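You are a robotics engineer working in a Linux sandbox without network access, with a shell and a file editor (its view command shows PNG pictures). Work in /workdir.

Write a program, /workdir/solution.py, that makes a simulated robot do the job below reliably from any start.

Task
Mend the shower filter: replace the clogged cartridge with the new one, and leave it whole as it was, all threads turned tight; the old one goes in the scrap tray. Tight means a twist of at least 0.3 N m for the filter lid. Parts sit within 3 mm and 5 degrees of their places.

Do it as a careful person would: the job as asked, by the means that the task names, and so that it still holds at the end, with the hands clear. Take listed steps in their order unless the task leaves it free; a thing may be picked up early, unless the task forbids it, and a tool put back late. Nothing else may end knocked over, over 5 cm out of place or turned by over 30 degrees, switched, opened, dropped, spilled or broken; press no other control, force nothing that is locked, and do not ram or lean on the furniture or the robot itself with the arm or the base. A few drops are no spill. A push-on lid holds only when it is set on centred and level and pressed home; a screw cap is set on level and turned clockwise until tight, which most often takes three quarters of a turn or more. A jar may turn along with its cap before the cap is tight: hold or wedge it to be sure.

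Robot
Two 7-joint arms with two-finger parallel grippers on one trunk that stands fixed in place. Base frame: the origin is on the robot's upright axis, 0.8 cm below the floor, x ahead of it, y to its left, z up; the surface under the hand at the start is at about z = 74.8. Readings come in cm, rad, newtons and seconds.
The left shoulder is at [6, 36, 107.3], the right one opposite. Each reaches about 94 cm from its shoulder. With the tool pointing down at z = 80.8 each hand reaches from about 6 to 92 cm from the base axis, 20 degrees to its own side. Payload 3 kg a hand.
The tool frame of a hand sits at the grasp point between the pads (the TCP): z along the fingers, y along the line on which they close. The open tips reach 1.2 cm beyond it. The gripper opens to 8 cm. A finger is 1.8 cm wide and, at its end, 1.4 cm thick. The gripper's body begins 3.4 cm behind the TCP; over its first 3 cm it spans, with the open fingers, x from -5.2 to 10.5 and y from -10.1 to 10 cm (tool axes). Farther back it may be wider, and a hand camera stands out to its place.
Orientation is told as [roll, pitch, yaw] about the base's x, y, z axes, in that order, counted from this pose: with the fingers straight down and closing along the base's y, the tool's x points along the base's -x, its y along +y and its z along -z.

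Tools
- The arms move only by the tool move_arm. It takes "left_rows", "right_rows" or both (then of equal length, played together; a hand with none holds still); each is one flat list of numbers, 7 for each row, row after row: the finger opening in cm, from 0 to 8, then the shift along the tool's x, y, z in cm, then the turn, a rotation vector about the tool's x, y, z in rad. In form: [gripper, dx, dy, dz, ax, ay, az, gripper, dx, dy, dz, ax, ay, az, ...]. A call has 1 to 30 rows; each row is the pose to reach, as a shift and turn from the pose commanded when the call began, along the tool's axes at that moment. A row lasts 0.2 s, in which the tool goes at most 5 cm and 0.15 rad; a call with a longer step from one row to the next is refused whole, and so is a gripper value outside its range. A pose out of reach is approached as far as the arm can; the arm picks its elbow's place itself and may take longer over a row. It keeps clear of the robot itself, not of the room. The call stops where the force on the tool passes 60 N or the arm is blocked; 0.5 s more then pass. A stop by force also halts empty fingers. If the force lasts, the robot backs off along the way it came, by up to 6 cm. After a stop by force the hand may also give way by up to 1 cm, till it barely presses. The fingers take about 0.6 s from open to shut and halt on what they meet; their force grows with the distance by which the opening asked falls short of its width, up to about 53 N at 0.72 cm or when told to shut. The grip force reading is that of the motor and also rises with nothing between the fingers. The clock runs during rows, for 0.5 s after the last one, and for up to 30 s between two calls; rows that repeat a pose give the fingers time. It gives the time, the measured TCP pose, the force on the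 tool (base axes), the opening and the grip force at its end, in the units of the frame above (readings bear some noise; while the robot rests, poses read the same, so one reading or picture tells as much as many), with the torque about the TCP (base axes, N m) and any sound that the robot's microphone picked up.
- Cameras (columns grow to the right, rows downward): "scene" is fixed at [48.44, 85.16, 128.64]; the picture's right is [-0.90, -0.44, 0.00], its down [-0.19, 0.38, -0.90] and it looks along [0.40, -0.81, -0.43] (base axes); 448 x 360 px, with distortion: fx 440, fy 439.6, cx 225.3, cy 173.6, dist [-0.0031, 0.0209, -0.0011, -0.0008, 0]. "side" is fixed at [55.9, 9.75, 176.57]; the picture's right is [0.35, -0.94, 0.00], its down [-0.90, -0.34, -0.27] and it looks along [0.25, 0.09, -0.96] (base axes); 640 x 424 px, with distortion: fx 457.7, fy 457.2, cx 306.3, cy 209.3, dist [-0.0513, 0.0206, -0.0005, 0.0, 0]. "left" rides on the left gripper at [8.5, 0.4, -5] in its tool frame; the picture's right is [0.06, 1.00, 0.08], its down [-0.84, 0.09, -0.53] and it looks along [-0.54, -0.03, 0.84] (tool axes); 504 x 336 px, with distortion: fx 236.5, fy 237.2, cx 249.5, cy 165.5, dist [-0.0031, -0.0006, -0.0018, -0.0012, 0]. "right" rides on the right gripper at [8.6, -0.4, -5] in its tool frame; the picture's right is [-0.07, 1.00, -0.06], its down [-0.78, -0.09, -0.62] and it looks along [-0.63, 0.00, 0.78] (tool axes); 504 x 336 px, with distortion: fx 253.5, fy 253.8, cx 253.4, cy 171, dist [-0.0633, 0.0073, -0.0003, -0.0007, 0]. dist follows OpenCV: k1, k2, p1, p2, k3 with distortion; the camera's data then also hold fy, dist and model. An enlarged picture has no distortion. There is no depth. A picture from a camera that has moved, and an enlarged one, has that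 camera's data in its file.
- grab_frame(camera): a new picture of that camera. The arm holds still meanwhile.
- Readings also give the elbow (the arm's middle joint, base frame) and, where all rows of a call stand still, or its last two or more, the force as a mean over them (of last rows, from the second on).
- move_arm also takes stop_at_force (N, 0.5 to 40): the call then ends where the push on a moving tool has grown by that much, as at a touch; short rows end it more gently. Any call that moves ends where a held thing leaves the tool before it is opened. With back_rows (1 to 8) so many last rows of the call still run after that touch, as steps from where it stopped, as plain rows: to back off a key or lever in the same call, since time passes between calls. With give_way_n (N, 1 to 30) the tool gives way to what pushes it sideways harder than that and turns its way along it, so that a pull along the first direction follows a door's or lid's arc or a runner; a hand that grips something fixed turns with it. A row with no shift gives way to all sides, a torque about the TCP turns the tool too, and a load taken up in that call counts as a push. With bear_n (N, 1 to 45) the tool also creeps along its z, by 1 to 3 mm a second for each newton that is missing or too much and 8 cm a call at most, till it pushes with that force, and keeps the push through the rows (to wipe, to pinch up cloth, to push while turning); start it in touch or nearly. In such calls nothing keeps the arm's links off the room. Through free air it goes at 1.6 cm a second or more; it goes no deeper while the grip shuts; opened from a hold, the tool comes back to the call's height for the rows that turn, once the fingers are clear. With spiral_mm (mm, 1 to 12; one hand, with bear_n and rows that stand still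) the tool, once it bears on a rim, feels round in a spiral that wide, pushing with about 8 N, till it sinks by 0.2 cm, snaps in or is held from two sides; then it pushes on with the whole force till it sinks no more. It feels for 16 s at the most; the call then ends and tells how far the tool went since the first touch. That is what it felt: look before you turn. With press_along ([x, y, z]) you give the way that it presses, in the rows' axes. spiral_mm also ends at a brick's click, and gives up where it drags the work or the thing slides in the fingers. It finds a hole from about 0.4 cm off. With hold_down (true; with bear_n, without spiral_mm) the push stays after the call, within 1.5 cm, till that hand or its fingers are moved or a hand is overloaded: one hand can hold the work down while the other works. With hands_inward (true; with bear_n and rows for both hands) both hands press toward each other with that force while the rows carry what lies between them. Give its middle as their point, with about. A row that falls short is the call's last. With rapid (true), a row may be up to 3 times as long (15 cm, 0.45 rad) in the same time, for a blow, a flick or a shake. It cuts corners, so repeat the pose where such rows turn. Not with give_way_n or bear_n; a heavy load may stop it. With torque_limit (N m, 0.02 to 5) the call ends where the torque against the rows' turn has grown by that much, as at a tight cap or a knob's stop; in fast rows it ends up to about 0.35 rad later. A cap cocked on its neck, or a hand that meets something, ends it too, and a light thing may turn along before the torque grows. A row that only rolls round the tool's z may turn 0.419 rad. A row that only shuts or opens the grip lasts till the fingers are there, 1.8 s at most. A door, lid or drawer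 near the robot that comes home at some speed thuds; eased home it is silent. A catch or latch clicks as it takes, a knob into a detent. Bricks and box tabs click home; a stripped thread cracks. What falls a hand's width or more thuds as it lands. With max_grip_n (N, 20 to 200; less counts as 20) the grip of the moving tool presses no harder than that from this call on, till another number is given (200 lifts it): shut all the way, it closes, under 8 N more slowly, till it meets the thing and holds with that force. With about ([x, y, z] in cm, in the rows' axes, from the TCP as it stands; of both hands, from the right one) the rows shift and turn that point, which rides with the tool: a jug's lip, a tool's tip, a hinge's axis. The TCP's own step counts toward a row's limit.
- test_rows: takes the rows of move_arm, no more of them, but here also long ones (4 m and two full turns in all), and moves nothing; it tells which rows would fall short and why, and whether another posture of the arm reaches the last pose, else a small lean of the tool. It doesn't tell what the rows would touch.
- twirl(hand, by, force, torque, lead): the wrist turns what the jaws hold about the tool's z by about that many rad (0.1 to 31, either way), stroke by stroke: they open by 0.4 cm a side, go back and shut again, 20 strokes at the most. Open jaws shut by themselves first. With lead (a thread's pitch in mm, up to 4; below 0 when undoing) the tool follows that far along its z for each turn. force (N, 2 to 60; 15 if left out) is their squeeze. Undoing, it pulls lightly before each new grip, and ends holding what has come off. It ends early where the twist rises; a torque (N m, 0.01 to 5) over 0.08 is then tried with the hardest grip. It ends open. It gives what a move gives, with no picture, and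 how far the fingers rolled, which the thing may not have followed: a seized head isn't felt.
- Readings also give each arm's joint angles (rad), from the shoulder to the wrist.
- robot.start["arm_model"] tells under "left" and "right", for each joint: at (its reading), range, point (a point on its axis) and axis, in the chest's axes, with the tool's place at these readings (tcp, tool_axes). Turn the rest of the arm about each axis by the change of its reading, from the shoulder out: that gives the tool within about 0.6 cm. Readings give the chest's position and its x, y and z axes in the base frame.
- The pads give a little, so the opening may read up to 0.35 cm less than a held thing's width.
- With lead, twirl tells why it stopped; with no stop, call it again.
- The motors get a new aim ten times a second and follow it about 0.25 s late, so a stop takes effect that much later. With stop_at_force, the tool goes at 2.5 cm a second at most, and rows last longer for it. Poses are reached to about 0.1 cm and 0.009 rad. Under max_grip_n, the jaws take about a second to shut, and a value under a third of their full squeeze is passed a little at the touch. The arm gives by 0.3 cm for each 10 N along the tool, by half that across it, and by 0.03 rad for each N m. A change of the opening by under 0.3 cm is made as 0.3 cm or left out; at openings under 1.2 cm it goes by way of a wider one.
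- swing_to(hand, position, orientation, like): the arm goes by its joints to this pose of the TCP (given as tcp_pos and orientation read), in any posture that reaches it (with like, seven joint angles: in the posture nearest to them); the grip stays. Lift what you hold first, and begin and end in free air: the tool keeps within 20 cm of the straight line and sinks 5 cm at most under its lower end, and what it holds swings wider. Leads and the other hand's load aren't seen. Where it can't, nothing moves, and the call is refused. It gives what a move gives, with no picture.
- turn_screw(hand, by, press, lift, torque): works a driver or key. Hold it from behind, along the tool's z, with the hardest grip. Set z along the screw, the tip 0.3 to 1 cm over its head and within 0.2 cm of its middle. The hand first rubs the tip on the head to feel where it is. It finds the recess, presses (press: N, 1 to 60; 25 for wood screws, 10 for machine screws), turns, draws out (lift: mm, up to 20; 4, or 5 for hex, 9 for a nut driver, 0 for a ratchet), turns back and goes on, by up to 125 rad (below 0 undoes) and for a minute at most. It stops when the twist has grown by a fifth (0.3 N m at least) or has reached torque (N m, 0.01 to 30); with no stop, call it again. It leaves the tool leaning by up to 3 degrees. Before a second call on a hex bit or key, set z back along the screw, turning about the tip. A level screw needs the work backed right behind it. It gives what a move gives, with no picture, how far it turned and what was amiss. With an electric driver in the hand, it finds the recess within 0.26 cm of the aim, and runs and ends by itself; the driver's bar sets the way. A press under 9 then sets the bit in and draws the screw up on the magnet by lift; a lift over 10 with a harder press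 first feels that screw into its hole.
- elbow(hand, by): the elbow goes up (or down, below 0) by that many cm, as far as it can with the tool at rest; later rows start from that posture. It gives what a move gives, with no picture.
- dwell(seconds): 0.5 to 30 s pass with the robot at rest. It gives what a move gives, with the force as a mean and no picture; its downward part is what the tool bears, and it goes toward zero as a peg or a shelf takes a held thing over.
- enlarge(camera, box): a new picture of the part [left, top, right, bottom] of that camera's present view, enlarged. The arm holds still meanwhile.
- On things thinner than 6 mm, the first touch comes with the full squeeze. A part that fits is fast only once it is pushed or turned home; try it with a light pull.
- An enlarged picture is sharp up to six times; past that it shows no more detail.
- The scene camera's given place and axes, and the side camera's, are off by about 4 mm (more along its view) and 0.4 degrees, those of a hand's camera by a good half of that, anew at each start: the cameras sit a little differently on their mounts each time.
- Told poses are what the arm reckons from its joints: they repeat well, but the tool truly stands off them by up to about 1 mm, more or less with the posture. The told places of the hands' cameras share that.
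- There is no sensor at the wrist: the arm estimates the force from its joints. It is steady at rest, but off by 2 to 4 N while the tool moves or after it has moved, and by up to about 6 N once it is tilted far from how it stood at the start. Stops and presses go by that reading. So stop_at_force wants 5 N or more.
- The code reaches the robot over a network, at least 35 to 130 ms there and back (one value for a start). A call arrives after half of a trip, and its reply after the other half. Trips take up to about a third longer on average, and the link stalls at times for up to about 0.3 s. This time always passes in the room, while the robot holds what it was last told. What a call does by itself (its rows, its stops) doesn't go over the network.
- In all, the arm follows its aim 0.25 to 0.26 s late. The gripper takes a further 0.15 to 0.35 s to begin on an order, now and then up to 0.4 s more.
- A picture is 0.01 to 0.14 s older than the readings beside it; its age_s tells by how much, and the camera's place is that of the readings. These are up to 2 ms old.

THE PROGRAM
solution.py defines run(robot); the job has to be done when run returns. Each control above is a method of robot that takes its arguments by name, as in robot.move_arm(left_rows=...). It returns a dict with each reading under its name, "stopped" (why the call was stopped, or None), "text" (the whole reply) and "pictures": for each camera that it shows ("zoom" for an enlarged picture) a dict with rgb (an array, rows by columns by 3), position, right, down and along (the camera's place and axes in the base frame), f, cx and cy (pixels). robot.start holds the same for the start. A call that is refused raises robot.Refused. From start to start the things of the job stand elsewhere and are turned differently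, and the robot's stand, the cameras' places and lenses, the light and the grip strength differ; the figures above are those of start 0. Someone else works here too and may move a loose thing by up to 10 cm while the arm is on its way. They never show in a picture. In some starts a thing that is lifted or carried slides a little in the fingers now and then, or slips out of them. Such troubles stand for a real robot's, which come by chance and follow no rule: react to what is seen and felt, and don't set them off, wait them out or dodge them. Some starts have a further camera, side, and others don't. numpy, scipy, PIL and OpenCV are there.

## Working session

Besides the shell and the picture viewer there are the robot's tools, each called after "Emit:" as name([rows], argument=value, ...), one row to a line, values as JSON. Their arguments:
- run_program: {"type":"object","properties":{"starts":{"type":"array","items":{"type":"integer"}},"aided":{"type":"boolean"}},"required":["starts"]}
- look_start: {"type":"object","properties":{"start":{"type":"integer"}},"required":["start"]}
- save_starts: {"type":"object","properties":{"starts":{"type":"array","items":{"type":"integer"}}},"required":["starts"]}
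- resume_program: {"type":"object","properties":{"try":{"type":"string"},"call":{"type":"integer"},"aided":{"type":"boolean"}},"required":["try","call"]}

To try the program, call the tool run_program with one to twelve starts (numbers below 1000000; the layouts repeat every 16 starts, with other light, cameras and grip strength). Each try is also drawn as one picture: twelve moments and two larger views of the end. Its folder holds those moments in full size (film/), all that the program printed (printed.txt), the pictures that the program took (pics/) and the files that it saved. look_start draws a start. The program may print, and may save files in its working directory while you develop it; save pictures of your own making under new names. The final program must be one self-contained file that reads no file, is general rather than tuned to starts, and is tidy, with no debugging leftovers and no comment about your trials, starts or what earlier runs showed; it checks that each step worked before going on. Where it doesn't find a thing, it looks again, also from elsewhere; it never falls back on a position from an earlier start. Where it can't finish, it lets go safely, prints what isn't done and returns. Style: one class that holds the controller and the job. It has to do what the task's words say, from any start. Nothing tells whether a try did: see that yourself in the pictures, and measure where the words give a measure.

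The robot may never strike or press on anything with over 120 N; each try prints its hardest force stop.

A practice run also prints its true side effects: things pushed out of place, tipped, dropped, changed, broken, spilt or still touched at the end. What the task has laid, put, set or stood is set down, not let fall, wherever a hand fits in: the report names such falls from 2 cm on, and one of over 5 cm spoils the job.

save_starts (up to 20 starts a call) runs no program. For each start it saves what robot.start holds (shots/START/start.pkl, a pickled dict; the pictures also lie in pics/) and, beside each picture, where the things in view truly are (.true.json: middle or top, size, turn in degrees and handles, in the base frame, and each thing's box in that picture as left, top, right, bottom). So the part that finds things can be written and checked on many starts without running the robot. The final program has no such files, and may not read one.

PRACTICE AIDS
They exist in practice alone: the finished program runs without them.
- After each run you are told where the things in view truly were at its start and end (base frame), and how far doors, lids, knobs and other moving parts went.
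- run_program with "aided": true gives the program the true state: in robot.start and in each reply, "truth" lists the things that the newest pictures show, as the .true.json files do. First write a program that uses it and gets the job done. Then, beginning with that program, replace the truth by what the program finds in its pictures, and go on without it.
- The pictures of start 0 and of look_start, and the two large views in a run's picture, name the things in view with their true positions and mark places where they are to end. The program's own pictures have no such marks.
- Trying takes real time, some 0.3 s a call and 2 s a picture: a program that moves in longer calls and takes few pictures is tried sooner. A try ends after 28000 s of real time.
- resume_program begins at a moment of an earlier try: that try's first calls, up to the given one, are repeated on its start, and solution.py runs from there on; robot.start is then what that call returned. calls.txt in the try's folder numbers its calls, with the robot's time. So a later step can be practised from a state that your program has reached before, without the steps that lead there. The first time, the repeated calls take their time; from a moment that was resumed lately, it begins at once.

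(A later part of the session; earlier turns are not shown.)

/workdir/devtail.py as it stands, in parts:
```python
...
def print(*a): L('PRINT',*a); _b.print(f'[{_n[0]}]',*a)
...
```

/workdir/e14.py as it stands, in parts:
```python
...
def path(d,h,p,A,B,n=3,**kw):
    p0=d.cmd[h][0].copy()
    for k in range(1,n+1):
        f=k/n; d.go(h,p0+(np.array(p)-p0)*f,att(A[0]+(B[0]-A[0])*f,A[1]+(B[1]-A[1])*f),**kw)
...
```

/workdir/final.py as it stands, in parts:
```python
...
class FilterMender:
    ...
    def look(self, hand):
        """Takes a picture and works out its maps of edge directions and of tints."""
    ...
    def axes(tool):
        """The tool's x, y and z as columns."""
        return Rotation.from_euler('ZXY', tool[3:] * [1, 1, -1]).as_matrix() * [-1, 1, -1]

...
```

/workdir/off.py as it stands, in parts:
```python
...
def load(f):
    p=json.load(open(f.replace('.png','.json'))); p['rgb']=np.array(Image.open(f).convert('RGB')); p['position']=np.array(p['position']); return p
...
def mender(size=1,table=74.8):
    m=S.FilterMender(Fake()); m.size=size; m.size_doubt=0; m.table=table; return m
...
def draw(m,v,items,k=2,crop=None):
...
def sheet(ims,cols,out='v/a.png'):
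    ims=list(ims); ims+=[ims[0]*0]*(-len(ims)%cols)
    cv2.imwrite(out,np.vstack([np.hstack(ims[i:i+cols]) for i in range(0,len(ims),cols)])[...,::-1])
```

```bash
cd /workdir && cat src/e_handling.py
```

```text
    # ---------------------------------------------------------------- taking and setting down

    def lowest(self, tool, outline, floor=0.2, skip=None):
        """The least height of the TCP at which these points of the tool clear the table and all things."""
        discs = [(self.tray, TRAY_RADIUS, self.table + TRAY_RIM)]
        for kind, pose in self.things.items():
            radius = KINDS[kind].radius * self.size
            for height in np.linspace(0, KINDS[kind].height + pose[7], 0 if kind == skip else 5):
                point = self.along(pose, height)
                discs.append((point[:2], radius, point[2] + radius * np.hypot(*pose[3:5])))
        points = outline @ self.axes(tool).T
        ground = np.full(len(points), self.table + floor)
        for middle, radius, top in discs:
            over = np.linalg.norm(points[:, :2] + tool[:2] - middle, axis=1) < radius + 1
            ground[over] = np.maximum(ground[over], top + 0.3)
        return (ground - points[:, 2]).max()

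    def crowding(self, tool, skip=None):
        """How deep the hand would stick in things at that pose."""
        return max(self.lowest(tool, HAND_OUTLINE, skip=skip) - tool[2], 0)

    def load_outline(self):
        """Both ends of the held thing in the tool's axes."""
        shape, pose = KINDS[self.load.kind], self.load.pose
        angles = np.arange(12) * np.pi / 6
        ring = np.c_[np.cos(angles), np.sin(angles)] @ null_space([pose[3:6]]).T * shape.radius * self.size
        return np.vstack([ring + self.along(pose, height) for height in (0, shape.wall)])

    def best_grip(self, kind, goal, wind_up):
        """The handiest hand and pose to take a thing with, and whether that hand gets it to the goal."""
        pose = self.things[kind]
        place = self.along(pose, KINDS[kind].grip)
        options = []
        for hand in SIDE:
            middle = self.mid_yaw(hand, place)
            if self.upright(pose):
                wish = middle + ROLL if wind_up else self.bearing(hand, place)
                yaws, leans = self.yaws(hand, place, wish), [0, 0.12, 0.24, 0.36, 0.48, 0.6]
            else:  # the camera goes on the side of the thing's head, so that leaning back stands it up
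                wish = self.unwrap(hand, place, np.arctan2(-pose[4], -pose[3]))
                yaws, leans = [np.clip(wish, middle - ROLL - 0.3, middle + ROLL + 0.3)], [0.45, 0.2, 0, -0.3, -0.6]
            for yaw, lean in product(yaws, leans):
                tool = np.r_[place, yaw, 0, lean]
                if self.reaches(hand, tool):
                    serves = self.reaches(hand, np.r_[goal, place[2], self.bearing(hand, goal), 0, lean])
                    cost = (5 * self.crowding(tool, kind) + 6 * abs(lean - leans[0]) - 0.02 * SIDE[hand] * place[1]
                            + (abs(yaw - wish) / 4 + 5 * (not serves) if self.upright(pose) else 8 * abs(yaw - wish)))
                    options.append((cost, hand, tool, serves and self.upright(pose)))
        return min(options, key=lambda option: option[0], default=(np.inf, None, None, False))

    def take(self, kind, goal, wind_up=False):
        """Grips a loose thing and lifts it; gives the hand, and whether it can go on to the goal."""
        choices = [self.things[kind]]
        if kind in ('old', 'new') and choices[0][5] < 0.5:  # a cartridge's two ends are alike
            choices.append(np.r_[self.along(choices[0], KINDS[kind].height), -choices[0][3:6], choices[0][6:]])
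        grips = []
        for self.things[kind] in choices:
            grips.append((*self.best_grip(kind, goal, wind_up), self.things[kind]))
        _, hand, tool, serves, self.things[kind] = min(grips, key=lambda grip: grip[0])
        if hand is None:
            raise RuntimeError(f'the {kind} is out of reach')
        self.close_on(hand, kind, tool, KINDS[kind].grip)
        opening = self.grip(hand, 2 * KINDS[kind].radius)
        if self.size_doubt:
            self.size, self.size_doubt = opening / (2 * KINDS[kind].radius), 0
        self.bear(hand, kind, self.things.pop(kind))
        self.lift()
        return hand, serves

    def close_on(self, hand, kind, tool, height):
        """Brings the open fingers round a thing at that height, looking at it on the way."""
        def aim():
            return np.r_[self.along(self.things[kind], height), tool[3:]]

        above = self.raised(aim(), 6)
        self.travel(hand, above)
        self.confirm(hand, kind)
        self.move(hand, self.raised(aim(), 4.5))
        if self.feel(hand, aim(), 0.5) and self.pose(hand)[2] > aim()[2] + 0.8:
            raise RuntimeError(f'the fingers met something over the {kind}')
        self.confirm(hand, kind, 0.25)
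        if np.linalg.norm((aim() - self.pose(hand))[:2]) > 0.3:
            self.move(hand, np.r_[aim()[:2], self.pose(hand)[2], tool[3:]])

    def bear(self, hand, kind, pose):
        """Notes that the hand has just shut on a thing that was at that pose."""
        tool = self.pose(hand)
        self.load = SimpleNamespace(hand=hand, kind=kind, width=self.reading[hand + '_opening'], source=tool,
                                    stood=self.upright(pose), pose=None, firm=True)
        self.note_load(pose)
        self.load.pose[[1, 4]] = 0  # the jaws centre it

    def note_load(self, pose):
        tool = self.pose(self.load.hand)
        self.load.pose = np.r_[(pose[:3] - tool[:3]) @ self.axes(tool), pose[3:6] @ self.axes(tool), pose[6:]]

    def load_pose(self):
        tool, pose = self.pose(self.load.hand), self.load.pose
        return np.r_[tool[:3] + self.axes(tool) @ pose[:3], self.axes(tool) @ pose[3:6], pose[6:]]

    def watch_load(self):
        """Looks whether the load has slid in the fingers, and notes how it sits now."""
        load = self.load
        view, pose = self.look(load.hand), self.load_pose()
        ahead, across, down = self.axes(self.pose(load.hand)).T
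        steady, steady_score = self.fit(view, load.kind, pose, [0.1 * ahead, 0.05 * across, 0.1 * down], lift=0.1)
        slid, slid_score = self.fit(view, load.kind, pose - 0.6 * np.eye(8)[2],
                                    [0.3 * ahead, 0.05 * across, 0.8 * UP], [0.12 * across], lift=0.1)
        if max(steady_score, slid_score) < LIKELY:
            raise RuntimeError(f'the {load.kind} is not to be seen in the hand')
        self.note_load(slid if slid_score > steady_score + 0.04 else steady)
        if load.firm and -load.pose[:3] @ load.pose[3:6] > KINDS[load.kind].wall * self.size + 0.4:
            raise RuntimeError(f'the {load.kind} has slid to the fingertips')
        return view

    def lift(self):
        self.carry(self.pose(self.load.hand))
        return self.watch_load()

    def carry(self, goal):
        """Takes the load to just over a tool pose, no higher than the things on the way call for."""
        here = self.pose(self.load.hand)
        count = int(max(np.linalg.norm((goal - here)[:2]), np.abs(goal - here)[3:].sum() / 0.09)) + 2
        path = np.linspace(here, goal, count)
        if abs(goal[5] - here[5]) > 0.3:
            path[1:-1] = [self.within_reach(self.load.hand, tool) for tool in path[1:-1]]
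        outline = np.vstack([HAND_OUTLINE, self.load_outline()])
        least = np.pad([self.lowest(tool, outline, BOARD) + 0.7 for tool in path], 2, 'edge')
        least = np.max([least[k:k + count] for k in range(5)], axis=0)
        path[:, 2] = np.minimum(np.maximum.accumulate(least), np.maximum.accumulate(least[::-1])[::-1])
        self.move(self.load.hand, *path, pace=1.5)

    def stance(self, spot, level):
        """The tool pose that stands the load there (or lays it, if one turn of the hand won't do)."""
        load = self.load
        lean = np.arctan2(-load.pose[3], -load.pose[5])
        limit, slack = (-1.0, 0.45) if load.kind == 'lid' else (-QUARTER, 0.15)  # the hand meets the table
        lean = max(lean + QUARTER * (lean < limit - slack), limit)
        options = []
        for yaw in self.yaws(load.hand, spot, self.pose(load.hand)[3] if load.stood else SIDE[load.hand] * QUARTER):
            tool = np.array([0, 0, 0, yaw, 0, lean])
            outline = self.load_outline() @ self.axes(tool).T
            tool[:3] = np.r_[spot - outline[:, :2].mean(0), level - outline[:, 2].min()]
            if self.reaches(load.hand, tool):
                options.append(tool)
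        return min(options, key=self.crowding, default=None)

    def spots(self, near):
        """Places on the bare table before the board, the nearest first."""
        spots = np.array(list(product(self.bench + np.arange(-6, 3, 1.5), np.arange(-30, 31, 2))))
        return spots[np.argsort(np.linalg.norm(spots - near, axis=1))]

    def is_free(self, spot):
        angles = np.arange(12) * np.pi / 6
        ring = np.c_[np.cos(angles), np.sin(angles), 0 * angles]
        return self.lowest(np.r_[spot, 0, 0, 0, 0], np.vstack([2 * ring, 5 * ring])) < self.table + 1

    def set_aside(self, near):
        """Sets the load down on the table, as near to that place as there is room."""
        for spot in filter(self.is_free, self.spots(near)):
            tool = self.stance(spot, self.table)
            if tool is not None and self.crowding(tool) < 0.3:
                return self.set_down(spot, self.table)
        raise RuntimeError(f'there is no room for the {self.load.kind}')

    def bring_over(self, spot, level):
        """Carries the load to just over that place; gives the tool pose at which it will touch down."""
        tool = self.stance(spot, level)
        if tool is None:
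            raise RuntimeError(f'the place for the {self.load.kind} is out of reach')
        self.carry(tool)
        return tool

    def set_down(self, spot, level):
        self.bring_over(spot, level)
        self.watch_load()
        tool, hand = self.bring_over(spot, level), self.load.hand
        self.feel(hand, self.raised(tool, -2))
        if self.pose(hand)[2] > tool[2] + 0.6:
            self.watch_load()
            if self.pose(hand)[2] + (self.load_outline() @ self.axes(self.pose(hand))[2]).min() > level + 0.8:
                raise RuntimeError(f'something is in the way under the {self.load.kind}')
        self.release(self.load.kind, self.load_pose())

    def release(self, kind, pose):
        """Lets go of what now stands at that pose, sees that it clings to no pad, and rises."""
        hand, width = self.load.hand, self.load.width
        self.load, self.things[kind] = None, pose
        for turn in (0.15, -0.3, 0.15, 0):
            self.set_jaws(hand, OPEN)
            if not self.upright(pose):
                break
            tool = self.pose(hand)
            aside = (self.confirm(hand, kind, 0.4)[:3] - tool[:3]) @ self.axes(tool)[:, 1]
            if abs(aside) < (OPEN - width) / 2 - 0.25 or not turn:
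                break
            self.nudge(hand, yaw=turn)
            self.set_jaws(hand, 0)
        self.move(hand, self.raised(self.pose(hand), 6), pace=1.5)

    def fetch(self, kind, goal, wind_up=False):
        """Gets a thing upright into a hand that reaches the goal, by way of the table if need be."""
        for _ in range(4):
            hand, serves = self.take(kind, goal, wind_up)
            if serves:
                return hand
            stood = self.load.stood
            self.set_aside((self.bench - 3, 0 if stood else 14 * SIDE[hand]))
            if not stood:
                self.take_stock()
        raise RuntimeError(f'the {kind} does not stay upright')

    def let_go(self):
        """After a setback: sets down what is still held, opens both hands and takes them clear."""
        load, self.load = self.load, None
        if load and self.set_jaws(load.hand, 0) > 0.5:
            self.load, load.firm, load.width = load, False, self.reading[load.hand + '_opening']
            try:
                if np.linalg.norm((self.pose(load.hand) - load.source)[:2]) > 1:
                    self.watch_load()
                    self.set_aside(self.pose(load.hand)[:2])
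            except RuntimeError as setback:
                print(f'While setting down: {setback}.')
            self.load, tool = None, self.pose(load.hand)
            if self.jaws[load.hand] == 0 and self.set_jaws(load.hand, 0) > 0.5:
                self.feel(load.hand, self.raised(tool, self.table + TIP + 1 - tool[2]), 0.5)
        for hand in SIDE:
            if self.jaws[hand] != OPEN:
                self.set_jaws(hand, OPEN)
            self.rest(hand)
```

```bash
cd /workdir && cat src/f_twohands.py src/g_job.py
```

```text
    # ---------------------------------------------------------------- work on the housing

    def holding_pose(self, spot, back=0.5):
        """The left hand lies flat: under the lid if there is one, else clear of a rising cartridge."""
        height, lean = (4.95, -1.43) if self.body == 'filter' else (5.55, -1.55)
        return np.array([spot[0], spot[1] + back, self.table + height, QUARTER, 0, lean])

    def twisting_pose(self, pose, swing, back=0.25):
        """The right hand leans away from the left one's camera."""
        tool = np.r_[self.along(pose, 9.7 + pose[7]), QUARTER + swing, 0, 0.92]
        tool[:3] -= back * self.axes(tool)[:, 2]
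        return tool

    def is_workable(self, spot, for_holding):
        """Whether both hands get at the housing when it stands there."""
        if not all(self.reaches(hand, np.r_[spot, self.table + TRAVEL_HEIGHT, 0, 0, 0]) for hand in SIDE):
            return False
        pose = np.r_[spot, self.table, UP, self.size, 0]
        tools = [self.holding_pose(spot, back) for back in (0.5, 4, 8)]
        tools += [self.twisting_pose(pose, swing) for swing in (-SWING, 0, SWING)]
        return not for_holding or spot[0] < self.bench + 3 and max(self.crowding(t, self.body) for t in tools) < 0.2

    def settle(self, for_holding):
        """Sees that the housing stands where it can be worked on."""
        pose = self.things[self.body]
        if not (self.upright(pose) and pose[2] < self.table + 0.8 and self.is_workable(pose[:2], for_holding)):
            spot = self.work_spot()
            self.fetch(self.body, spot)
            self.set_down(spot, self.table)

    def work_spot(self):
        for spot in self.spots((self.bench, 0)):
            if self.is_free(spot) and self.is_workable(spot, True):
                return spot
        raise RuntimeError('there is no room to work on the housing')

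    def hold_housing(self):
        self.settle(True)
        self.travel('left', self.holding_pose(self.things[self.body], 8))
        pose = self.confirm('left', self.body)
        self.move('left', self.holding_pose(pose, 5.5))
        if self.feel('left', self.holding_pose(pose), 0.5):
            raise RuntimeError('the left hand met something before the housing')
        self.grip('left', BODY_WIDTH)
        pose[0] = self.pose('left')[0]

    def leave_housing(self):
        self.set_jaws('left', OPEN)
        self.move('left', self.raised(self.holding_pose(self.things[self.body], 8), 1), pace=1.5)
        self.rest('left')

    def held_twisting(self, way, strokes):
        """Holds the housing and grips the lid anew for each stroke; way 1 undoes it, -1 does it up.

        Gives the pose at which each stroke is to end, and the twist that is read before it.
        """
        self.hold_housing()
        pose = self.things['filter']
        self.travel('right', self.twisting_pose(pose, -way * SWING, 7))
        if self.feel('right', self.twisting_pose(pose, -way * SWING), 0.5):
            raise RuntimeError('the right hand met something before the lid')
        for _ in range(strokes):
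            bias = self.twist()
            self.grip('right', 2 * KINDS['lid'].radius)
            yield self.twisting_pose(pose, way * SWING), bias
            pose[7] = np.clip(pose[7] + way * 2 * SWING * LEAD, 0, 0.8)
            self.set_jaws('right', OPEN)
            self.move('right', self.twisting_pose(pose, -way * SWING))

    def end_twisting(self):
        self.set_jaws('right', OPEN)
        self.move('right', self.twisting_pose(self.things['filter'], self.pose('right')[3] - QUARTER, 8), pace=1.5)
        self.leave_housing()

    def twist(self):
        """The twist between the two hands; above zero it tightens the lid."""
        return (self.reading['right_moment'][2] - self.reading['left_moment'][2]) / 2

    def loosen_lid(self):
        for stroke, (end, bias) in enumerate(self.held_twisting(1, self.held_strokes + 6), 1):
            self.follow('right', [end], turn=0.06)
            if stroke >= self.held_strokes and bias - self.twist() < LOOSE:
                return self.end_twisting()
        raise RuntimeError('the lid does not come loose')

    def tighten_lid(self):
        """Turns till the twist is well over what is asked, or the pads slip under a good one."""
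        snug = 0
        for end, bias in self.held_twisting(-1, 25):
            self.follow('right', [end], turn=0.05, torque_limit=SNUG)
            twists = [self.twist() - bias]
            while min(twists[-2:]) < TIGHT and self.pose('right')[3] > end[3] + 0.03 and len(twists) < 40:
                self.nudge('right', yaw=-0.03)
                twists.append(self.twist() - bias)
            snug = snug + 1 if twists[-1] > SNUG else 0
            if min(twists[-2:]) >= TIGHT or snug == 2:
                return self.end_twisting()
        raise RuntimeError('the lid does not get tight')

    def spin_lid(self, hand, way, enough):
        """Spins the gripped lid from above, pressing the housing to the table so that it stays.

        Goes on till the lid has gone far enough along the thread or goes no further; gives how far.
        """
        spot = self.pose(hand)[:2]
        middle, gone = self.mid_yaw(hand, spot), 0.0
        for stroke in range(8):
            if stroke:
                self.set_jaws(hand, OPEN)
                self.roll(hand, middle - way * ROLL)
                self.move(hand, np.r_[spot, self.pose(hand)[2], middle - way * ROLL, 0, 0])
                self.grip(hand, 2 * KINDS['lid'].radius)
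            self.nudge(hand, rise=-0.6)
            height = self.pose(hand)[2]
            self.roll(hand, middle + way * ROLL, LEAD * self.size, 0.25)
            went = way * (self.pose(hand)[2] - height)
            self.nudge(hand, rise=0.6 - way * (2 * ROLL * LEAD * self.size - went))
            gone += went
            if gone > enough or (stroke and went < 0.08):
                break
        return gone

    def grip_lid_from_above(self, hand, way):
        yaw = self.mid_yaw(hand, self.things['filter']) - way * ROLL
        self.close_on(hand, 'filter', np.r_[0, 0, 0, yaw, 0, 0], KINDS['filter'].grip + self.things['filter'][7])
        self.grip(hand, 2 * KINDS['lid'].radius)

    def take_off(self, hand):
        """Notes that the gripped lid or cartridge now goes with the hand, not with the housing."""
        part, pose = CARRIES[self.body], self.things.pop(self.body)
        self.bear(hand, part, np.r_[self.along(pose, SEAT[part] + pose[7]), pose[3:7], 0])
        self.body = STATES[self.stage + 1]
        self.things[self.body] = np.r_[pose[:7], 0]

    def put_on(self, part):
        """Fetches the cartridge or the lid and lowers it home; gives the hand and the joint pose."""
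        hand = self.fetch(part, self.things[self.body][:2], wind_up=part == 'lid')
        housing = self.things[self.body]
        self.bring_over(housing[:2], self.along(housing, KINDS[self.body].height)[2])
        housing, score = self.fit_resting(self.watch_load(), 'flank', housing, 0.4)
        if score < LIKELY or not self.upright(housing):
            raise RuntimeError('the housing is not where it was')
        self.things[self.body] = housing
        seat = self.along(housing, SEAT[part])[2]
        entered = (RIM - SEAT[part] - (0.15 if part == 'lid' else 3)) * self.size
        home = self.stance(housing[:2], seat + 6)
        for aside in [(0, 0), *(reach * np.array([np.cos(a), np.sin(a)]) for reach, a in
                                zip(np.linspace(0.25, 0.6, 10), 2.4 * np.arange(10)))]:
            tool = home + [*aside, -6, 0, 0, 0]
            self.move(hand, np.r_[tool[:2], self.pose(hand)[2], tool[3:]])
            self.feel(hand, self.raised(tool, -0.5), 0.4)
            proud = self.pose(hand)[2] - tool[2]
            if proud < entered:
                del self.things[self.body]
                self.body = STATES[self.stage + 1]
                self.things[self.body] = np.r_[self.load_pose()[:2], housing[2:7], max(proud, 0) / self.size]
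                return hand
            self.nudge(hand, rise=0.9)
        raise RuntimeError(f'the {part} does not go on the housing')

    def press_home(self):
        """Presses the new cartridge into its seat with the shut fingertips."""
        self.settle(False)
        hand = 'left'
        yaw = self.bearing(hand, self.things['loaded'])
        self.travel(hand, np.r_[self.along(self.things['loaded'], 15 + self.things['loaded'][7]), yaw, 0, 0])
        seated = self.along(self.confirm(hand, 'loaded'), KINDS['loaded'].height) + TIP * UP
        self.set_jaws(hand, 0)
        self.move(hand, np.r_[seated[:2], self.pose(hand)[2], yaw, 0, 0])
        bias = self.reading[hand + '_force'][2]
        self.feel(hand, np.r_[seated - UP, yaw, 0, 0])
        for _ in range(12):
            lacking = PRESS - (self.reading[hand + '_force'][2] - bias)
            tool = self.pose(hand)
            if lacking < 2 or self.follow(hand, [np.r_[seated[:2], tool[2] - min(lacking / 25, 0.8), tool[3:]]], 0.3):
                break
        proud = self.pose(hand)[2] - seated[2]
        self.nudge(hand, rise=5)
        self.set_jaws(hand, OPEN)
        if abs(proud) > 0.3:
            raise RuntimeError('the new cartridge is not in its seat')

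    # ---------------------------------------------------------------- the job

    def get_ready(self):
        """Feels the table's height, stands the filter before the robot and checks the cameras on it."""
        if self.bench is None:
            self.bench = self.things['filter'][0] - 14.5
            spot = self.work_spot()
            self.travel('left', np.r_[spot, TABLE + TIP + 4, 0, 0, 0])
            if not self.feel('left', np.r_[spot, TABLE + TIP - 4, 0, 0, 0]):
                self.bench = None
                raise RuntimeError('the table is not to be felt')
            self.table = self.pose('left')[2] - TIP
        if self.size_doubt:
            self.home = self.things['filter'][:2]
        self.settle(True)
        self.calibrate()

    def open_filter(self):
        if self.body == 'filter':
            if self.held_strokes:
                self.loosen_lid()
                self.held_strokes = 0
            self.settle(False)
            self.grip_lid_from_above('right', 1)
            self.things['filter'][7] += self.spin_lid('right', 1, np.inf)
            self.confirm('right', 'filter', 0.3)
            self.take_off('right')
            view, housing = self.lift(), self.things['clogged']
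            hanging = housing + np.eye(8)[2] * (self.pose('right') - self.load.source)[2]
            stays, hangs = (self.fit(view, 'flank', pose, 0.2 * np.eye(3))[1] for pose in (housing, hanging))
            if hangs > stays:
                self.held_strokes = 8
                raise RuntimeError('the lid is still on its thread')
            self.set_aside(self.lid_place())
        elif not self.upright(self.things['lid']) or np.linalg.norm(self.things['lid'][:2] - self.lid_place()) > 5:
            self.fetch('lid', self.lid_place())
            self.set_aside(self.lid_place())

    def lid_place(self):
        return np.array([self.bench - 1.5, -20])

    def pull_old(self):
        """Holds the housing and draws the old cartridge out of it."""
        self.hold_housing()
        tool = np.r_[self.along(self.things['clogged'], RIM) + 1.7 * UP, QUARTER, 0, 0.6]
        self.travel('right', tool - np.r_[5 * self.axes(tool)[:, 2], 0, 0, 0])
        self.feel('right', tool, 0.5)
        self.grip('right', 2 * KINDS['old'].radius)
        self.take_off('right')
        self.nudge('right', rise=4)
        self.watch_load()
        self.carry(tool + [3, -7, 0, 0, 0, 0])
        self.leave_housing()

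    def discard_old(self):
        if self.body == 'clogged':
            self.pull_old()
        elif not self.old_is_in_tray():
            self.fetch('old', self.tray)
        if self.load:
            self.set_down(self.tray, self.table + TRAY_FLOOR)
            view = self.overlook(self.tray)
            tray = self.red_box(view)
            self.things['old'], score = self.fit_resting(view, 'old', self.things['old'], 0.4)
            if tray is None or np.linalg.norm(tray - self.tray) > 2 or score < LIKELY or not self.old_is_in_tray():
                raise RuntimeError('the old cartridge is not to be seen in the tray')

    def old_is_in_tray(self):
        pose = self.things['old']
        middle = self.along(pose, KINDS['old'].height / 2)
        low = pose[2] < self.table + TRAY_RIM - 1.5 if self.upright(pose) else middle[2] < self.table + TRAY_RIM + 0.3
        return low and np.linalg.norm(middle[:2] - self.tray) < 2.5

    def insert_new(self):
        if self.body == 'housing':
            self.settle(False)
            self.nudge(self.put_on('new'), rise=0.2)
            self.release('loaded', self.things['loaded'])
        self.press_home()

    def close_filter(self):
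        self.settle(False)
        hand = 'right'
        if self.body == 'loaded':
            hand = self.put_on('lid')
            if abs(self.pose(hand)[5]) > 0.04:
                self.release('filter', self.things['filter'])
            self.load = None
        if self.things['filter'][7] > 0.3:
            if self.jaws[hand] == OPEN:
                self.grip_lid_from_above(hand, -1)
            gone = self.spin_lid(hand, -1, 0.35 * self.size)
            self.set_jaws(hand, OPEN)
            if gone < 0.1:
                raise RuntimeError('the thread has not caught')
            self.things['filter'][7] -= gone
        self.tighten_lid()
        pose, score = self.fit_resting(self.overlook(self.things['filter']), 'filter', self.things['filter'], 0.4)
        if score < SURE or pose[7] > 0.25:
            raise RuntimeError('the lid is not down on its seat')
        self.things['filter'] = pose

    def put_back(self):
        if not self.upright(self.things['filter']) or np.linalg.norm(self.things['filter'][:2] - self.home) > 1:
            self.fetch('filter', self.home)
            self.set_down(self.home, self.table + BOARD)

    def attempt(self, step):
        """Does a step; after a setback it lets go, sees how things stand and goes on from there."""
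        for tried in range(ATTEMPTS):
            try:
                if tried or not self.things:
                    self.let_go()
                    self.take_stock()
                step()
                return True
            except (RuntimeError, self.robot.Refused) as setback:
                print(f'Setback: {setback}.')
        return False

    def mend(self):
        steps = [(0, self.get_ready, 'getting the filter'), (0, self.open_filter, 'taking the lid off'),
                 (1, self.discard_old, 'putting the old cartridge in the tray'),
                 (2, self.insert_new, 'seating the new cartridge'),
                 (3, self.close_filter, 'screwing the lid tight'), (4, self.put_back, 'putting the filter back')]
        undone = []
        for self.stage, step, words in steps:
            if undone or not self.attempt(step):
                undone.append(words)
        try:
            self.let_go()
        except (RuntimeError, self.robot.Refused):
            undone.append('taking the hands clear')
        print(f'Not done: {", ".join(undone)}.' if undone else 'The filter is mended.')


def run(robot):
    FilterMender(robot).mend()
```

```bash
cd /workdir && cat build.sh devtail.py oracle.py off.py ed.py lg.sh mont.py; ls runs | tail -20; nproc; free -g
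```

```text
#!/bin/bash
cd /workdir; cat src/*.py > final.py
if [ "$1" = final ]; then cp final.py solution.py; else cat final.py devtail.py $1 > solution.py; fi
python3 -m py_compile solution.py && wc -l final.py


# ======== development wrapper
import time as _time, traceback as _tb, builtins as _b, pickle as _pk, sys as _sys
_log=open('log.txt','w'); _depth=[0]; _truth={}; _n=[0]; _M=[0]; _data=[]
def L(*a): _log.write(' '*_depth[0]+' '.join(map(str,a))+'\n'); _log.flush()
def print(*a): L('PRINT',*a); _b.print(f'[{_n[0]}]',*a)
def F(x):
    if isinstance(x,np.ndarray): return '['+' '.join('%.2f'%v for v in x.ravel()[:9])+']'
    if isinstance(x,(float,np.floating)): return '%.2f'%x
    if isinstance(x,(tuple,list)): return '('+','.join(F(v) for v in x[:4])+')'
    if isinstance(x,SimpleNamespace): return '<>'
    return str(x)[:60] if not callable(x) else x.__name__
_NAME={'lid':'filter lid','new':'new cartridge','old':'clogged cartridge'}
def TR(kind):
    t=_truth.get(_NAME.get(kind,'filter housing'))
    s='' if not t else f"truth@{t['n']} {t['centre'][:2]} foot {t['foot_top_z'][0]} tilt {t['tilt']} yaw {t['yaw']}"
    if kind in CARRIES:
        t=_truth.get(_NAME[CARRIES[kind]])
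        if t: s+=f" | part@{t['n']} foot {t['foot_top_z'][0]} yaw {t['yaw']}"
    return s
class _Spy:
    def __init__(s,r): s.r=r; s.start=r.start; s.Refused=r.Refused; s.note(r.start)
    def note(s,r):
        for t in r.get('truth') or []:
            if 'centre' in t: _truth[t['name']]=dict(t,n=_n[0])
    def grab_frame(s,camera):
        r=s.r.grab_frame(camera=camera); _n[0]+=1; s.note(r); L(f'#{_n[0]} pic',camera)
        p=dict(r['pictures'][camera]); p['rgb']=cv2.imencode('.png',np.asarray(p['rgb']))[1]; m=_M[0]
        _data.append(dict(n=_n[0],hand=camera,pic=p,truth=dict(_truth),tool=m.pose(camera),jaws=m.reading[camera+'_opening'],table=m.table,size=m.size,mount=m.mounts.get(camera),fits=[])); return r
    def move_arm(s,**k):
        r=s.r.move_arm(**k); _n[0]+=1; s.note(r); h='left' if 'left_rows' in k else 'right'
        extra=[l for l in r['text'].split('\n') if not l.startswith(('left_','right_','chest','t:')) and 'joints allow' not in l and 'stopped in' not in l]
        L(f"#{_n[0]} t{r['t']} {h[0]} n{len(k[h+'_rows'])//7}",r[h+'_tcp_pos'],r[h+'_orientation'],'F',r[h+'_force'],'tw %.2f'%((r['right_moment'][2]-r['left_moment'][2])/2),'o',r[h+'_opening'],(r['stopped'] or '')[:90],*[e[:120] for e in extra])
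        return r
def _wrap(name,kindarg=None):
    f=getattr(FilterMender,name)
    def g(self,*a,**k):
        quiet=_sys._getframe(1).f_code.co_name=='candidates' or (name=='fit' and _sys._getframe(1).f_code.co_name=='fit_resting')
        if quiet: return f(self,*a,**k)
        if kindarg is None: L('>',name,*map(F,a))
        _depth[0]+=1
        try: r=f(self,*a,**k)
        finally: _depth[0]-=1
        if kindarg is not None: L('=',name,a[kindarg],F(r),TR(a[kindarg])); _data[-1]['fits'].append((a[1],np.array(a[2]),r[0].copy(),_sys._getframe(1).f_code.co_name))
        elif name in('calibrate','get_ready'): L('=',name,{h:F(m) for h,m in self.mounts.items()},'table',self.table,'size',self.size,{k:t['size'] for k,t in _truth.items()})
        elif name=='take_stock': L('= stock',self.body,{k:F(p) for k,p in self.things.items()},F(self.tray),{k:(t['centre'],t['tilt']) for k,t in _truth.items()})
        elif r is not None and name in('spin_lid','red_box','find'): L('=',name,F(r))
        return r
    g.__name__=name; setattr(FilterMender,name,g)
for _m in 'get_ready open_filter discard_old insert_new close_filter put_back take_stock calibrate find red_box take set_down release let_go hold_housing leave_housing loosen_lid tighten_lid spin_lid put_on press_home pull_old lift'.split(): _wrap(_m)
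_wrap('fit_resting',1); _wrap('fit',1)
def _hook(m): pass
def run(robot):
    t=_time.time(); m=FilterMender(_Spy(robot)); _M[0]=m; _hook(m)
    try: m.mend()
    except Exception: L(_tb.format_exc()); raise
    finally: _pk.dump(_data[-110:],open('data.pkl','wb')); L('real',round(_time.time()-t),'cpu',round(_time.process_time()))

# ---- oracle: true poses stand in for the fits
def _true_pose(self,kind):
    t=_truth.get(_NAME.get(kind,'filter housing'))
    if t is None: return None
    p=np.r_[t['centre'][:2],t['foot_top_z'][0],UP,self.size,0]
    if kind in CARRIES and _NAME[CARRIES[kind]] in _truth:
        q=_truth[_NAME[CARRIES[kind]]]
        p[7]=(q['foot_top_z'][0]-p[2])/self.size-SEAT[CARRIES[kind]]+100*(np.linalg.norm(p[:2]-q['centre'][:2])>2)
    return p
_fit0,_rest0=FilterMender.fit,FilterMender.fit_resting
def _ofit(f0):
    def g(self,view,kind,pose,*a,**k):
        if _sys._getframe(1).f_code.co_name in('candidates','fit_resting'): return f0.__closure__[0].cell_contents(self,view,kind,pose,*a,**k)
        p=_true_pose(self,kind); _data[-1]['fits'].append((kind,pose,p,_sys._getframe(1).f_code.co_name))
        L('= oracle',kind,F(p),TR(kind))
        return p,(0.9 if np.linalg.norm(p[:3]-pose[:3])<3 and -1<p[7]<4 else 0.1)-0.05*(kind=='housing')-0.02*(kind!='filter')
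    return g
FilterMender.fit,FilterMender.fit_resting=_ofit(_fit0),_ofit(_rest0)
ATTEMPTS=3
"""offline helpers around final.py"""
import json,glob,pickle,numpy as np,cv2,importlib
from PIL import Image
from types import SimpleNamespace
import final as S
def load(f):
    p=json.load(open(f.replace('.png','.json'))); p['rgb']=np.array(Image.open(f).convert('RGB')); p['position']=np.array(p['position']); return p
class Fake:
    start={h+k:v for h in('left','right') for k,v in(('_tcp_pos',[60,0,100]),('_orientation',[0,0,0]))}
    def grab_frame(s,camera): return {'pictures':{camera:s.pic}}
def mender(size=1,table=74.8):
    m=S.FilterMender(Fake()); m.size=size; m.size_doubt=0; m.table=table; return m
def view(m,f,place=None):
    m.robot.pic=p=load(f); mo=m.mounts; m.mounts={}; v=m.look('left'); m.mounts=mo
    K=np.array([[p['f'],0,p['cx']],[0,p.get('fy',p['f']),p['cy']],[0,0,1]])
    v.raw=cv2.undistort(p['rgb'],K,np.array(p.get('dist',[0]*5),float))
    if place is not None: v.place=np.float32(place)
    return v
def draw(m,v,items,k=2,crop=None):
    im=cv2.resize(v.raw,None,fx=k,fy=k,interpolation=cv2.INTER_CUBIC); X=[];Y=[]
    for (kind,p),col in zip(items,[(0,255,0),(255,0,255),(255,255,0),(0,255,255)]*3):
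        x,y,tx,ty,seen=m.project(v,m.samples[kind][0],np.atleast_2d(p).astype(np.float32)); X+=list(x[0]);Y+=list(y[0])
        for a,b,c,d,e in zip(x[0],y[0],tx[0],ty[0],seen[0]):
            n=3/np.hypot(c,d)
            if e and abs(a)<5000 and abs(b)<5000: cv2.line(im,(int((a+.5)*k-c*n),int((b+.5)*k-d*n)),(int((a+.5)*k+c*n),int((b+.5)*k+d*n)),col,1)
    if crop:
        cx,cy=(min(X)+max(X))/2*k,(min(Y)+max(Y))/2*k
        im=cv2.getRectSubPix(im,(crop,crop),(float(cx),float(cy)))
    return im
def sheet(ims,cols,out='v/a.png'):
    ims=list(ims); ims+=[ims[0]*0]*(-len(ims)%cols)
    cv2.imwrite(out,np.vstack([np.hstack(ims[i:i+cols]) for i in range(0,len(ims),cols)])[...,::-1])
def sub(f,a,b):
    import glob; f=glob.glob('/workdir/src/'+f+'*')[0] if len(f)==1 else f
    s=open(f).read(); assert s.count(a)==1,(f,a,s.count(a)); open(f,'w').write(s.replace(a,b))
def method(f,name,text):
    import glob,re; f=glob.glob('/workdir/src/'+f+'*')[0]; s=open(f).read()
    m=re.search(r'(    @staticmethod\n)?    def '+name+r'\(.*?(?=^    (def |@|# -)|^def |\Z)',s,re.S|re.M); assert m,name
    open(f,'w').write(s[:m.start()]+(text.strip('\n')+'\n\n' if text else '')+s[m.end():])
#!/bin/bash
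# lg.sh RUN from to : compact log between call numbers
awk -v a=$2 -v b=$3 '{if(match($0,/^ *#[0-9]+/)){s=substr($0,RSTART,RLENGTH); gsub(/[ #]/,"",s); n=s+0} if(n>=a&&n<=b)print}' /workdir/runs/$1*/log.txt | sed -E 's/stopped in row ([0-9]+) \([a-z]+ hand\): the (force|torque).*/STOP\1 \2/; s/, / /g; s/^ +//; s/ 0.00 0.00 1.00 / UP /' | cut -c1-${4:-150}
import sys
from PIL import Image, ImageDraw
def mont(files,out,cols=3,scale=1.0):
    ims=[Image.open(f).convert('RGB') for f in files]
    w=int(max(i.size[0] for i in ims)*scale); h=int(max(i.size[1] for i in ims)*scale)
    rows=(len(ims)+cols-1)//cols
    M=Image.new('RGB',(w*cols,h*rows))
    d=ImageDraw.Draw(M)
    for i,(im,f) in enumerate(zip(ims,files)):
        im=im.resize((int(im.size[0]*scale),int(im.size[1]*scale)),Image.LANCZOS)
        M.paste(im,((i%cols)*w,(i//cols)*h))
        d.text(((i%cols)*w+3,(i//cols)*h+3),'/'.join(f.split('/')[-3:]),fill=(0,255,0))
    M.save(out)
if __name__=='__main__':
    mont(sys.argv[4:],sys.argv[1],int(sys.argv[2]),float(sys.argv[3]))
013_start7
013_start8
013_start9
014_start10
014_start13
014_start2
014_start5
014_start6
014_start7
014_start9
015_start12
016_start12
017_start12
018_start12
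019_start0
020_start0
021_start1
021_start3
021_start4
021_start8
2
               total        used        free      shared  buff/cache   available
Mem:               3           0           3           0           0           3
Swap:              0           0           0
```

```bash
cd /workdir && cat >> off.py <<'EOF'
NAME={'lid':'filter lid','new':'new cartridge','old':'clogged cartridge'}
def dataset(run): return pickle.load(open(glob.glob(f'/workdir/runs/{run}/data.pkl')[0],'rb'))
def dview(m,d,mount=None):
    p=dict(d['pic']); p['rgb']=cv2.imdecode(p['rgb'],1); p['position']=np.array(p['position'],float); m.robot.pic=p
    mo=m.mounts; m.mounts={}; v=m.look('left'); m.mounts=mo
    K=np.array([[p['f'],0,p['cx']],[0,p.get('fy',p['f']),p['cy']],[0,0,1]])
    v.raw=cv2.undistort(p['rgb'],K,np.array(p.get('dist',[0]*5),float))
    mount=d['mount'] if mount is None else mount
    if mount is not None: v.place=np.float32(p['position']+m.axes(d['tool'])@mount)
    return v
EOF
python3 - <<'EOF'
import sys; sys.path.insert(0,'/workdir')
from off import *
np.set_printoptions(precision=2,suppress=True,linewidth=200)
D=dataset('021_start1')
print(D[5]['truth'])
for i,d in enumerate(D): print(i,d['n'],d['hand'],d['tool'],d['jaws'],d['mount'],[(f[0],f[3]) for f in d['fits']])
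EOF
```

```text
{'new cartridge': {'name': 'new cartridge', 'centre': [77.6, 34.0, 80.0], 'size': [4.4, 4.4, 9.3], 'yaw': 126.0, 'tilt': 0, 'foot_top_z': [75.4, 84.7], 'n': 20}, 'filter lid': {'name': 'filter lid', 'centre': [80.3, 11.2, 85.1], 'size': [5.9, 5.9, 5.7], 'yaw': 141.0, 'tilt': 0, 'foot_top_z': [82.3, 88.0], 'n': 20}, 'scrap tray': {'name': 'scrap tray', 'centre': [82.5, -8.2, 76.8], 'size': [13.0, 8.6, 2.8], 'yaw': 93.0, 'tilt': 0, 'foot_top_z': [75.4, 78.2], 'n': 20}, 'filter housing': {'name': 'filter housing', 'centre': [80.3, 11.2, 79.3], 'size': [5.7, 5.7, 7.9], 'yaw': -101.0, 'tilt': 0, 'foot_top_z': [75.4, 83.3], 'n': 20}, 'shower filter kit board': {'name': 'shower filter kit board', 'centre': [82.5, 10.3, 74.8], 'size': [52.4, 11.2, 1.2], 'yaw': -87.0, 'tilt': 0, 'foot_top_z': [74.2, 75.4], 'n': 20}, 'filter leaflet': {'name': 'filter leaflet', 'centre': [113.2, 2.9, 87.4], 'size': [42.0, 19.3, 26.5], 'yaw': -82.0, 'tilt': 0, 'foot_top_z': [74.2, 100.7], 'n': 20}}
0 5 right [ 58.97 -17.06 105.81   0.     0.    -0.  ] 8.0 None []
1 6 left [ 58.97  17.   105.82   0.     0.    -0.  ] 8.0 None []
2 9 left [76.69 11.91 96.75 -0.33  0.   -0.  ] 8.0 None [('filter', 'find')]
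3 11 left [74.75 34.28 96.86 -0.03 -0.    0.01] 8.0 None [('new', 'find')]
4 14 right [76.31 -9.97 96.78  0.35  0.   -0.  ] 8.0 None []
5 20 left [80.25 11.29 91.08 -0.32  0.    0.12] 8.0 None [('filter', 'confirm')]
6 23 left [80.3  11.27 85.07 -0.33  0.    0.12] 8.0 None [('filter', 'confirm')]
7 26 left [80.32 11.28 85.71 -0.33  0.    0.12] 5.85 None [('filter', 'watch_load'), ('filter', 'watch_load')]
8 28 left [65.77 -0.12 85.92 -0.33  0.    0.12] 5.85 None [('filter', 'watch_load'), ('filter', 'watch_load')]
9 33 left [65.82  0.06 83.93 -0.32  0.    0.12] 8.0 None [('filter', 'confirm')]
10 36 left [65.92  0.02 90.01 -0.14 -0.    0.  ] 8.0 None [('filter', 'confirm')]
11 39 left [65.82 -0.   90.01 -2.54 -0.    0.  ] 8.0 None [('filter', 'confirm')]
12 43 right [65.87  0.04 89.92  0.14  0.    0.  ] 8.0 None [('filter', 'confirm')]
13 46 right [65.84  0.13 89.98  2.54 -0.   -0.  ] 8.0 None [('filter', 'confirm')]
14 51 left [65.83  7.94 79.15  1.57 -0.   -1.44] 8.0 [-0.   -0.   -0.01] [('filter', 'confirm')]
15 72 right [66.02  0.01 90.27 -1.06  0.   -0.  ] 7.97 [-0.    0.   -0.01] [('filter', 'confirm')]
16 75 right [65.92 -0.05 84.21 -1.06 -0.    0.  ] 7.97 [-0.    0.   -0.01] [('filter', 'confirm')]
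17 108 right [65.83 -0.06 84.74  3.74  0.   -0.  ] 5.92 [-0.    0.   -0.01] [('filter', 'confirm')]
18 110 right [65.85 -0.01 88.25  3.74  0.   -0.  ] 5.92 [-0.    0.   -0.01] [('lid', 'watch_load'), ('lid', 'watch_load'), ('flank', '<genexpr>'), ('flank', '<genexpr>')]
19 113 right [ 64.33 -20.07  79.06   3.47   0.     0.  ] 5.92 [-0.    0.   -0.01] [('lid', 'watch_load'), ('lid', 'watch_load')]
20 118 right [ 64.34 -20.02  77.11   3.47   0.     0.  ] 8.0 [-0.    0.   -0.01] [('lid', 'confirm')]
21 124 left [65.82  7.89 79.81  1.57 -0.   -1.56] 8.0 [-0.   -0.   -0.01] [('clogged', 'confirm')]
22 133 right [65.91  0.04 87.79  1.57  0.    0.6 ] 4.25 [-0.    0.   -0.01] [('old', 'watch_load'), ('old', 'watch_load')]
23 140 right [82.11 -8.12 88.35  1.27 -0.01  0.6 ] 4.25 [-0.    0.   -0.01] [('old', 'watch_load'), ('old', 'watch_load')]
24 145 right [82.24 -7.99 84.51  1.27  0.    0.6 ] 8.0 [-0.    0.   -0.01] [('old', 'confirm')]
25 148 right [ 76.4  -10.17  96.24   0.35   0.     0.  ] 8.0 [-0.    0.   -0.01] [('old', 'discard_old')]
26 151 left [77.6  34.07 89.08 -0.02  0.01  0.  ] 8.0 [-0.   -0.   -0.01] [('new', 'confirm')]
27 154 left [77.62 33.99 83.05 -0.03 -0.   -0.  ] 8.0 [-0.   -0.   -0.01] [('new', 'confirm')]
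28 157 left [77.6  33.99 83.75 -0.03 -0.   -0.  ] 4.33 [-0.   -0.   -0.01] [('new', 'watch_load'), ('new', 'watch_load')]
29 160 left [65.93 -0.08 90.66 -0.03  0.   -0.  ] 4.33 [-0.   -0.   -0.01] [('new', 'watch_load'), ('new', 'watch_load'), ('flank', 'put_on')]
30 166 left [65.84  0.05 83.48 -0.03  0.   -0.  ] 8.0 [-0.   -0.   -0.01] [('loaded', 'confirm')]
31 169 left [65.66 -0.1  89.18 -0.54  0.   -0.  ] 8.0 [-0.   -0.   -0.01] [('loaded', 'confirm')]
32 184 right [ 64.31 -19.86  83.19   3.46   0.    -0.  ] 8.0 [-0.    0.   -0.01] [('lid', 'confirm')]
33 187 right [ 64.32 -19.99  77.16   3.47   0.01  -0.  ] 8.0 [-0.    0.   -0.01] [('lid', 'confirm')]
34 190 right [ 64.29 -19.97  79.09   3.47   0.01  -0.  ] 5.92 [-0.    0.   -0.01] [('lid', 'watch_load'), ('lid', 'watch_load')]
35 193 right [65.67 -0.03 88.77  3.47  0.   -0.  ] 5.92 [-0.    0.   -0.01] [('lid', 'watch_load'), ('lid', 'watch_load'), ('flank', 'put_on')]
36 211 left [65.5   8.26 79.16  1.57  0.   -1.44] 7.97 [-0.   -0.   -0.01] [('filter', 'confirm')]
37 272 left [62.97  1.77 96.27 -0.54 -0.   -0.  ] 7.95 [-0.   -0.   -0.01] [('filter', 'close_filter')]
38 274 left [65.66  0.36 90.02 -0.54  0.01  0.12] 7.95 [-0.   -0.   -0.01] [('filter', 'confirm')]
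39 277 left [65.6   0.29 83.93 -0.54 -0.01  0.12] 7.95 [-0.   -0.   -0.01] [('filter', 'confirm')]
40 280 left [65.53  0.31 85.85 -0.54  0.    0.11] 5.9 [-0.   -0.   -0.01] [('filter', 'watch_load'), ('filter', 'watch_load')]
41 282 left [80.3  11.24 85.81 -0.54 -0.    0.11] 5.9 [-0.   -0.   -0.01] [('filter', 'watch_load'), ('filter', 'watch_load')]
42 287 left [80.28 11.23 85.1  -0.54  0.    0.11] 8.0 [-0.   -0.   -0.01] [('filter', 'confirm')]
```

```bash
cd /workdir && python3 - <<'EOF'
import sys; sys.path.insert(0,'/workdir')
from off import *
D=dataset('021_start1'); m=mender(0.975,74.2)
ims=[]
for i in (10,14,16,32):
    d=D[i]; v=dview(m,d); k,_,p,_=d['fits'][0]; p=p.copy(); p[6]=0.975
    ims.append(draw(m,v,[(k,p)],k=2)[:, 150:860])
sheet(ims,2)
EOF
```

```text
(no output)
```

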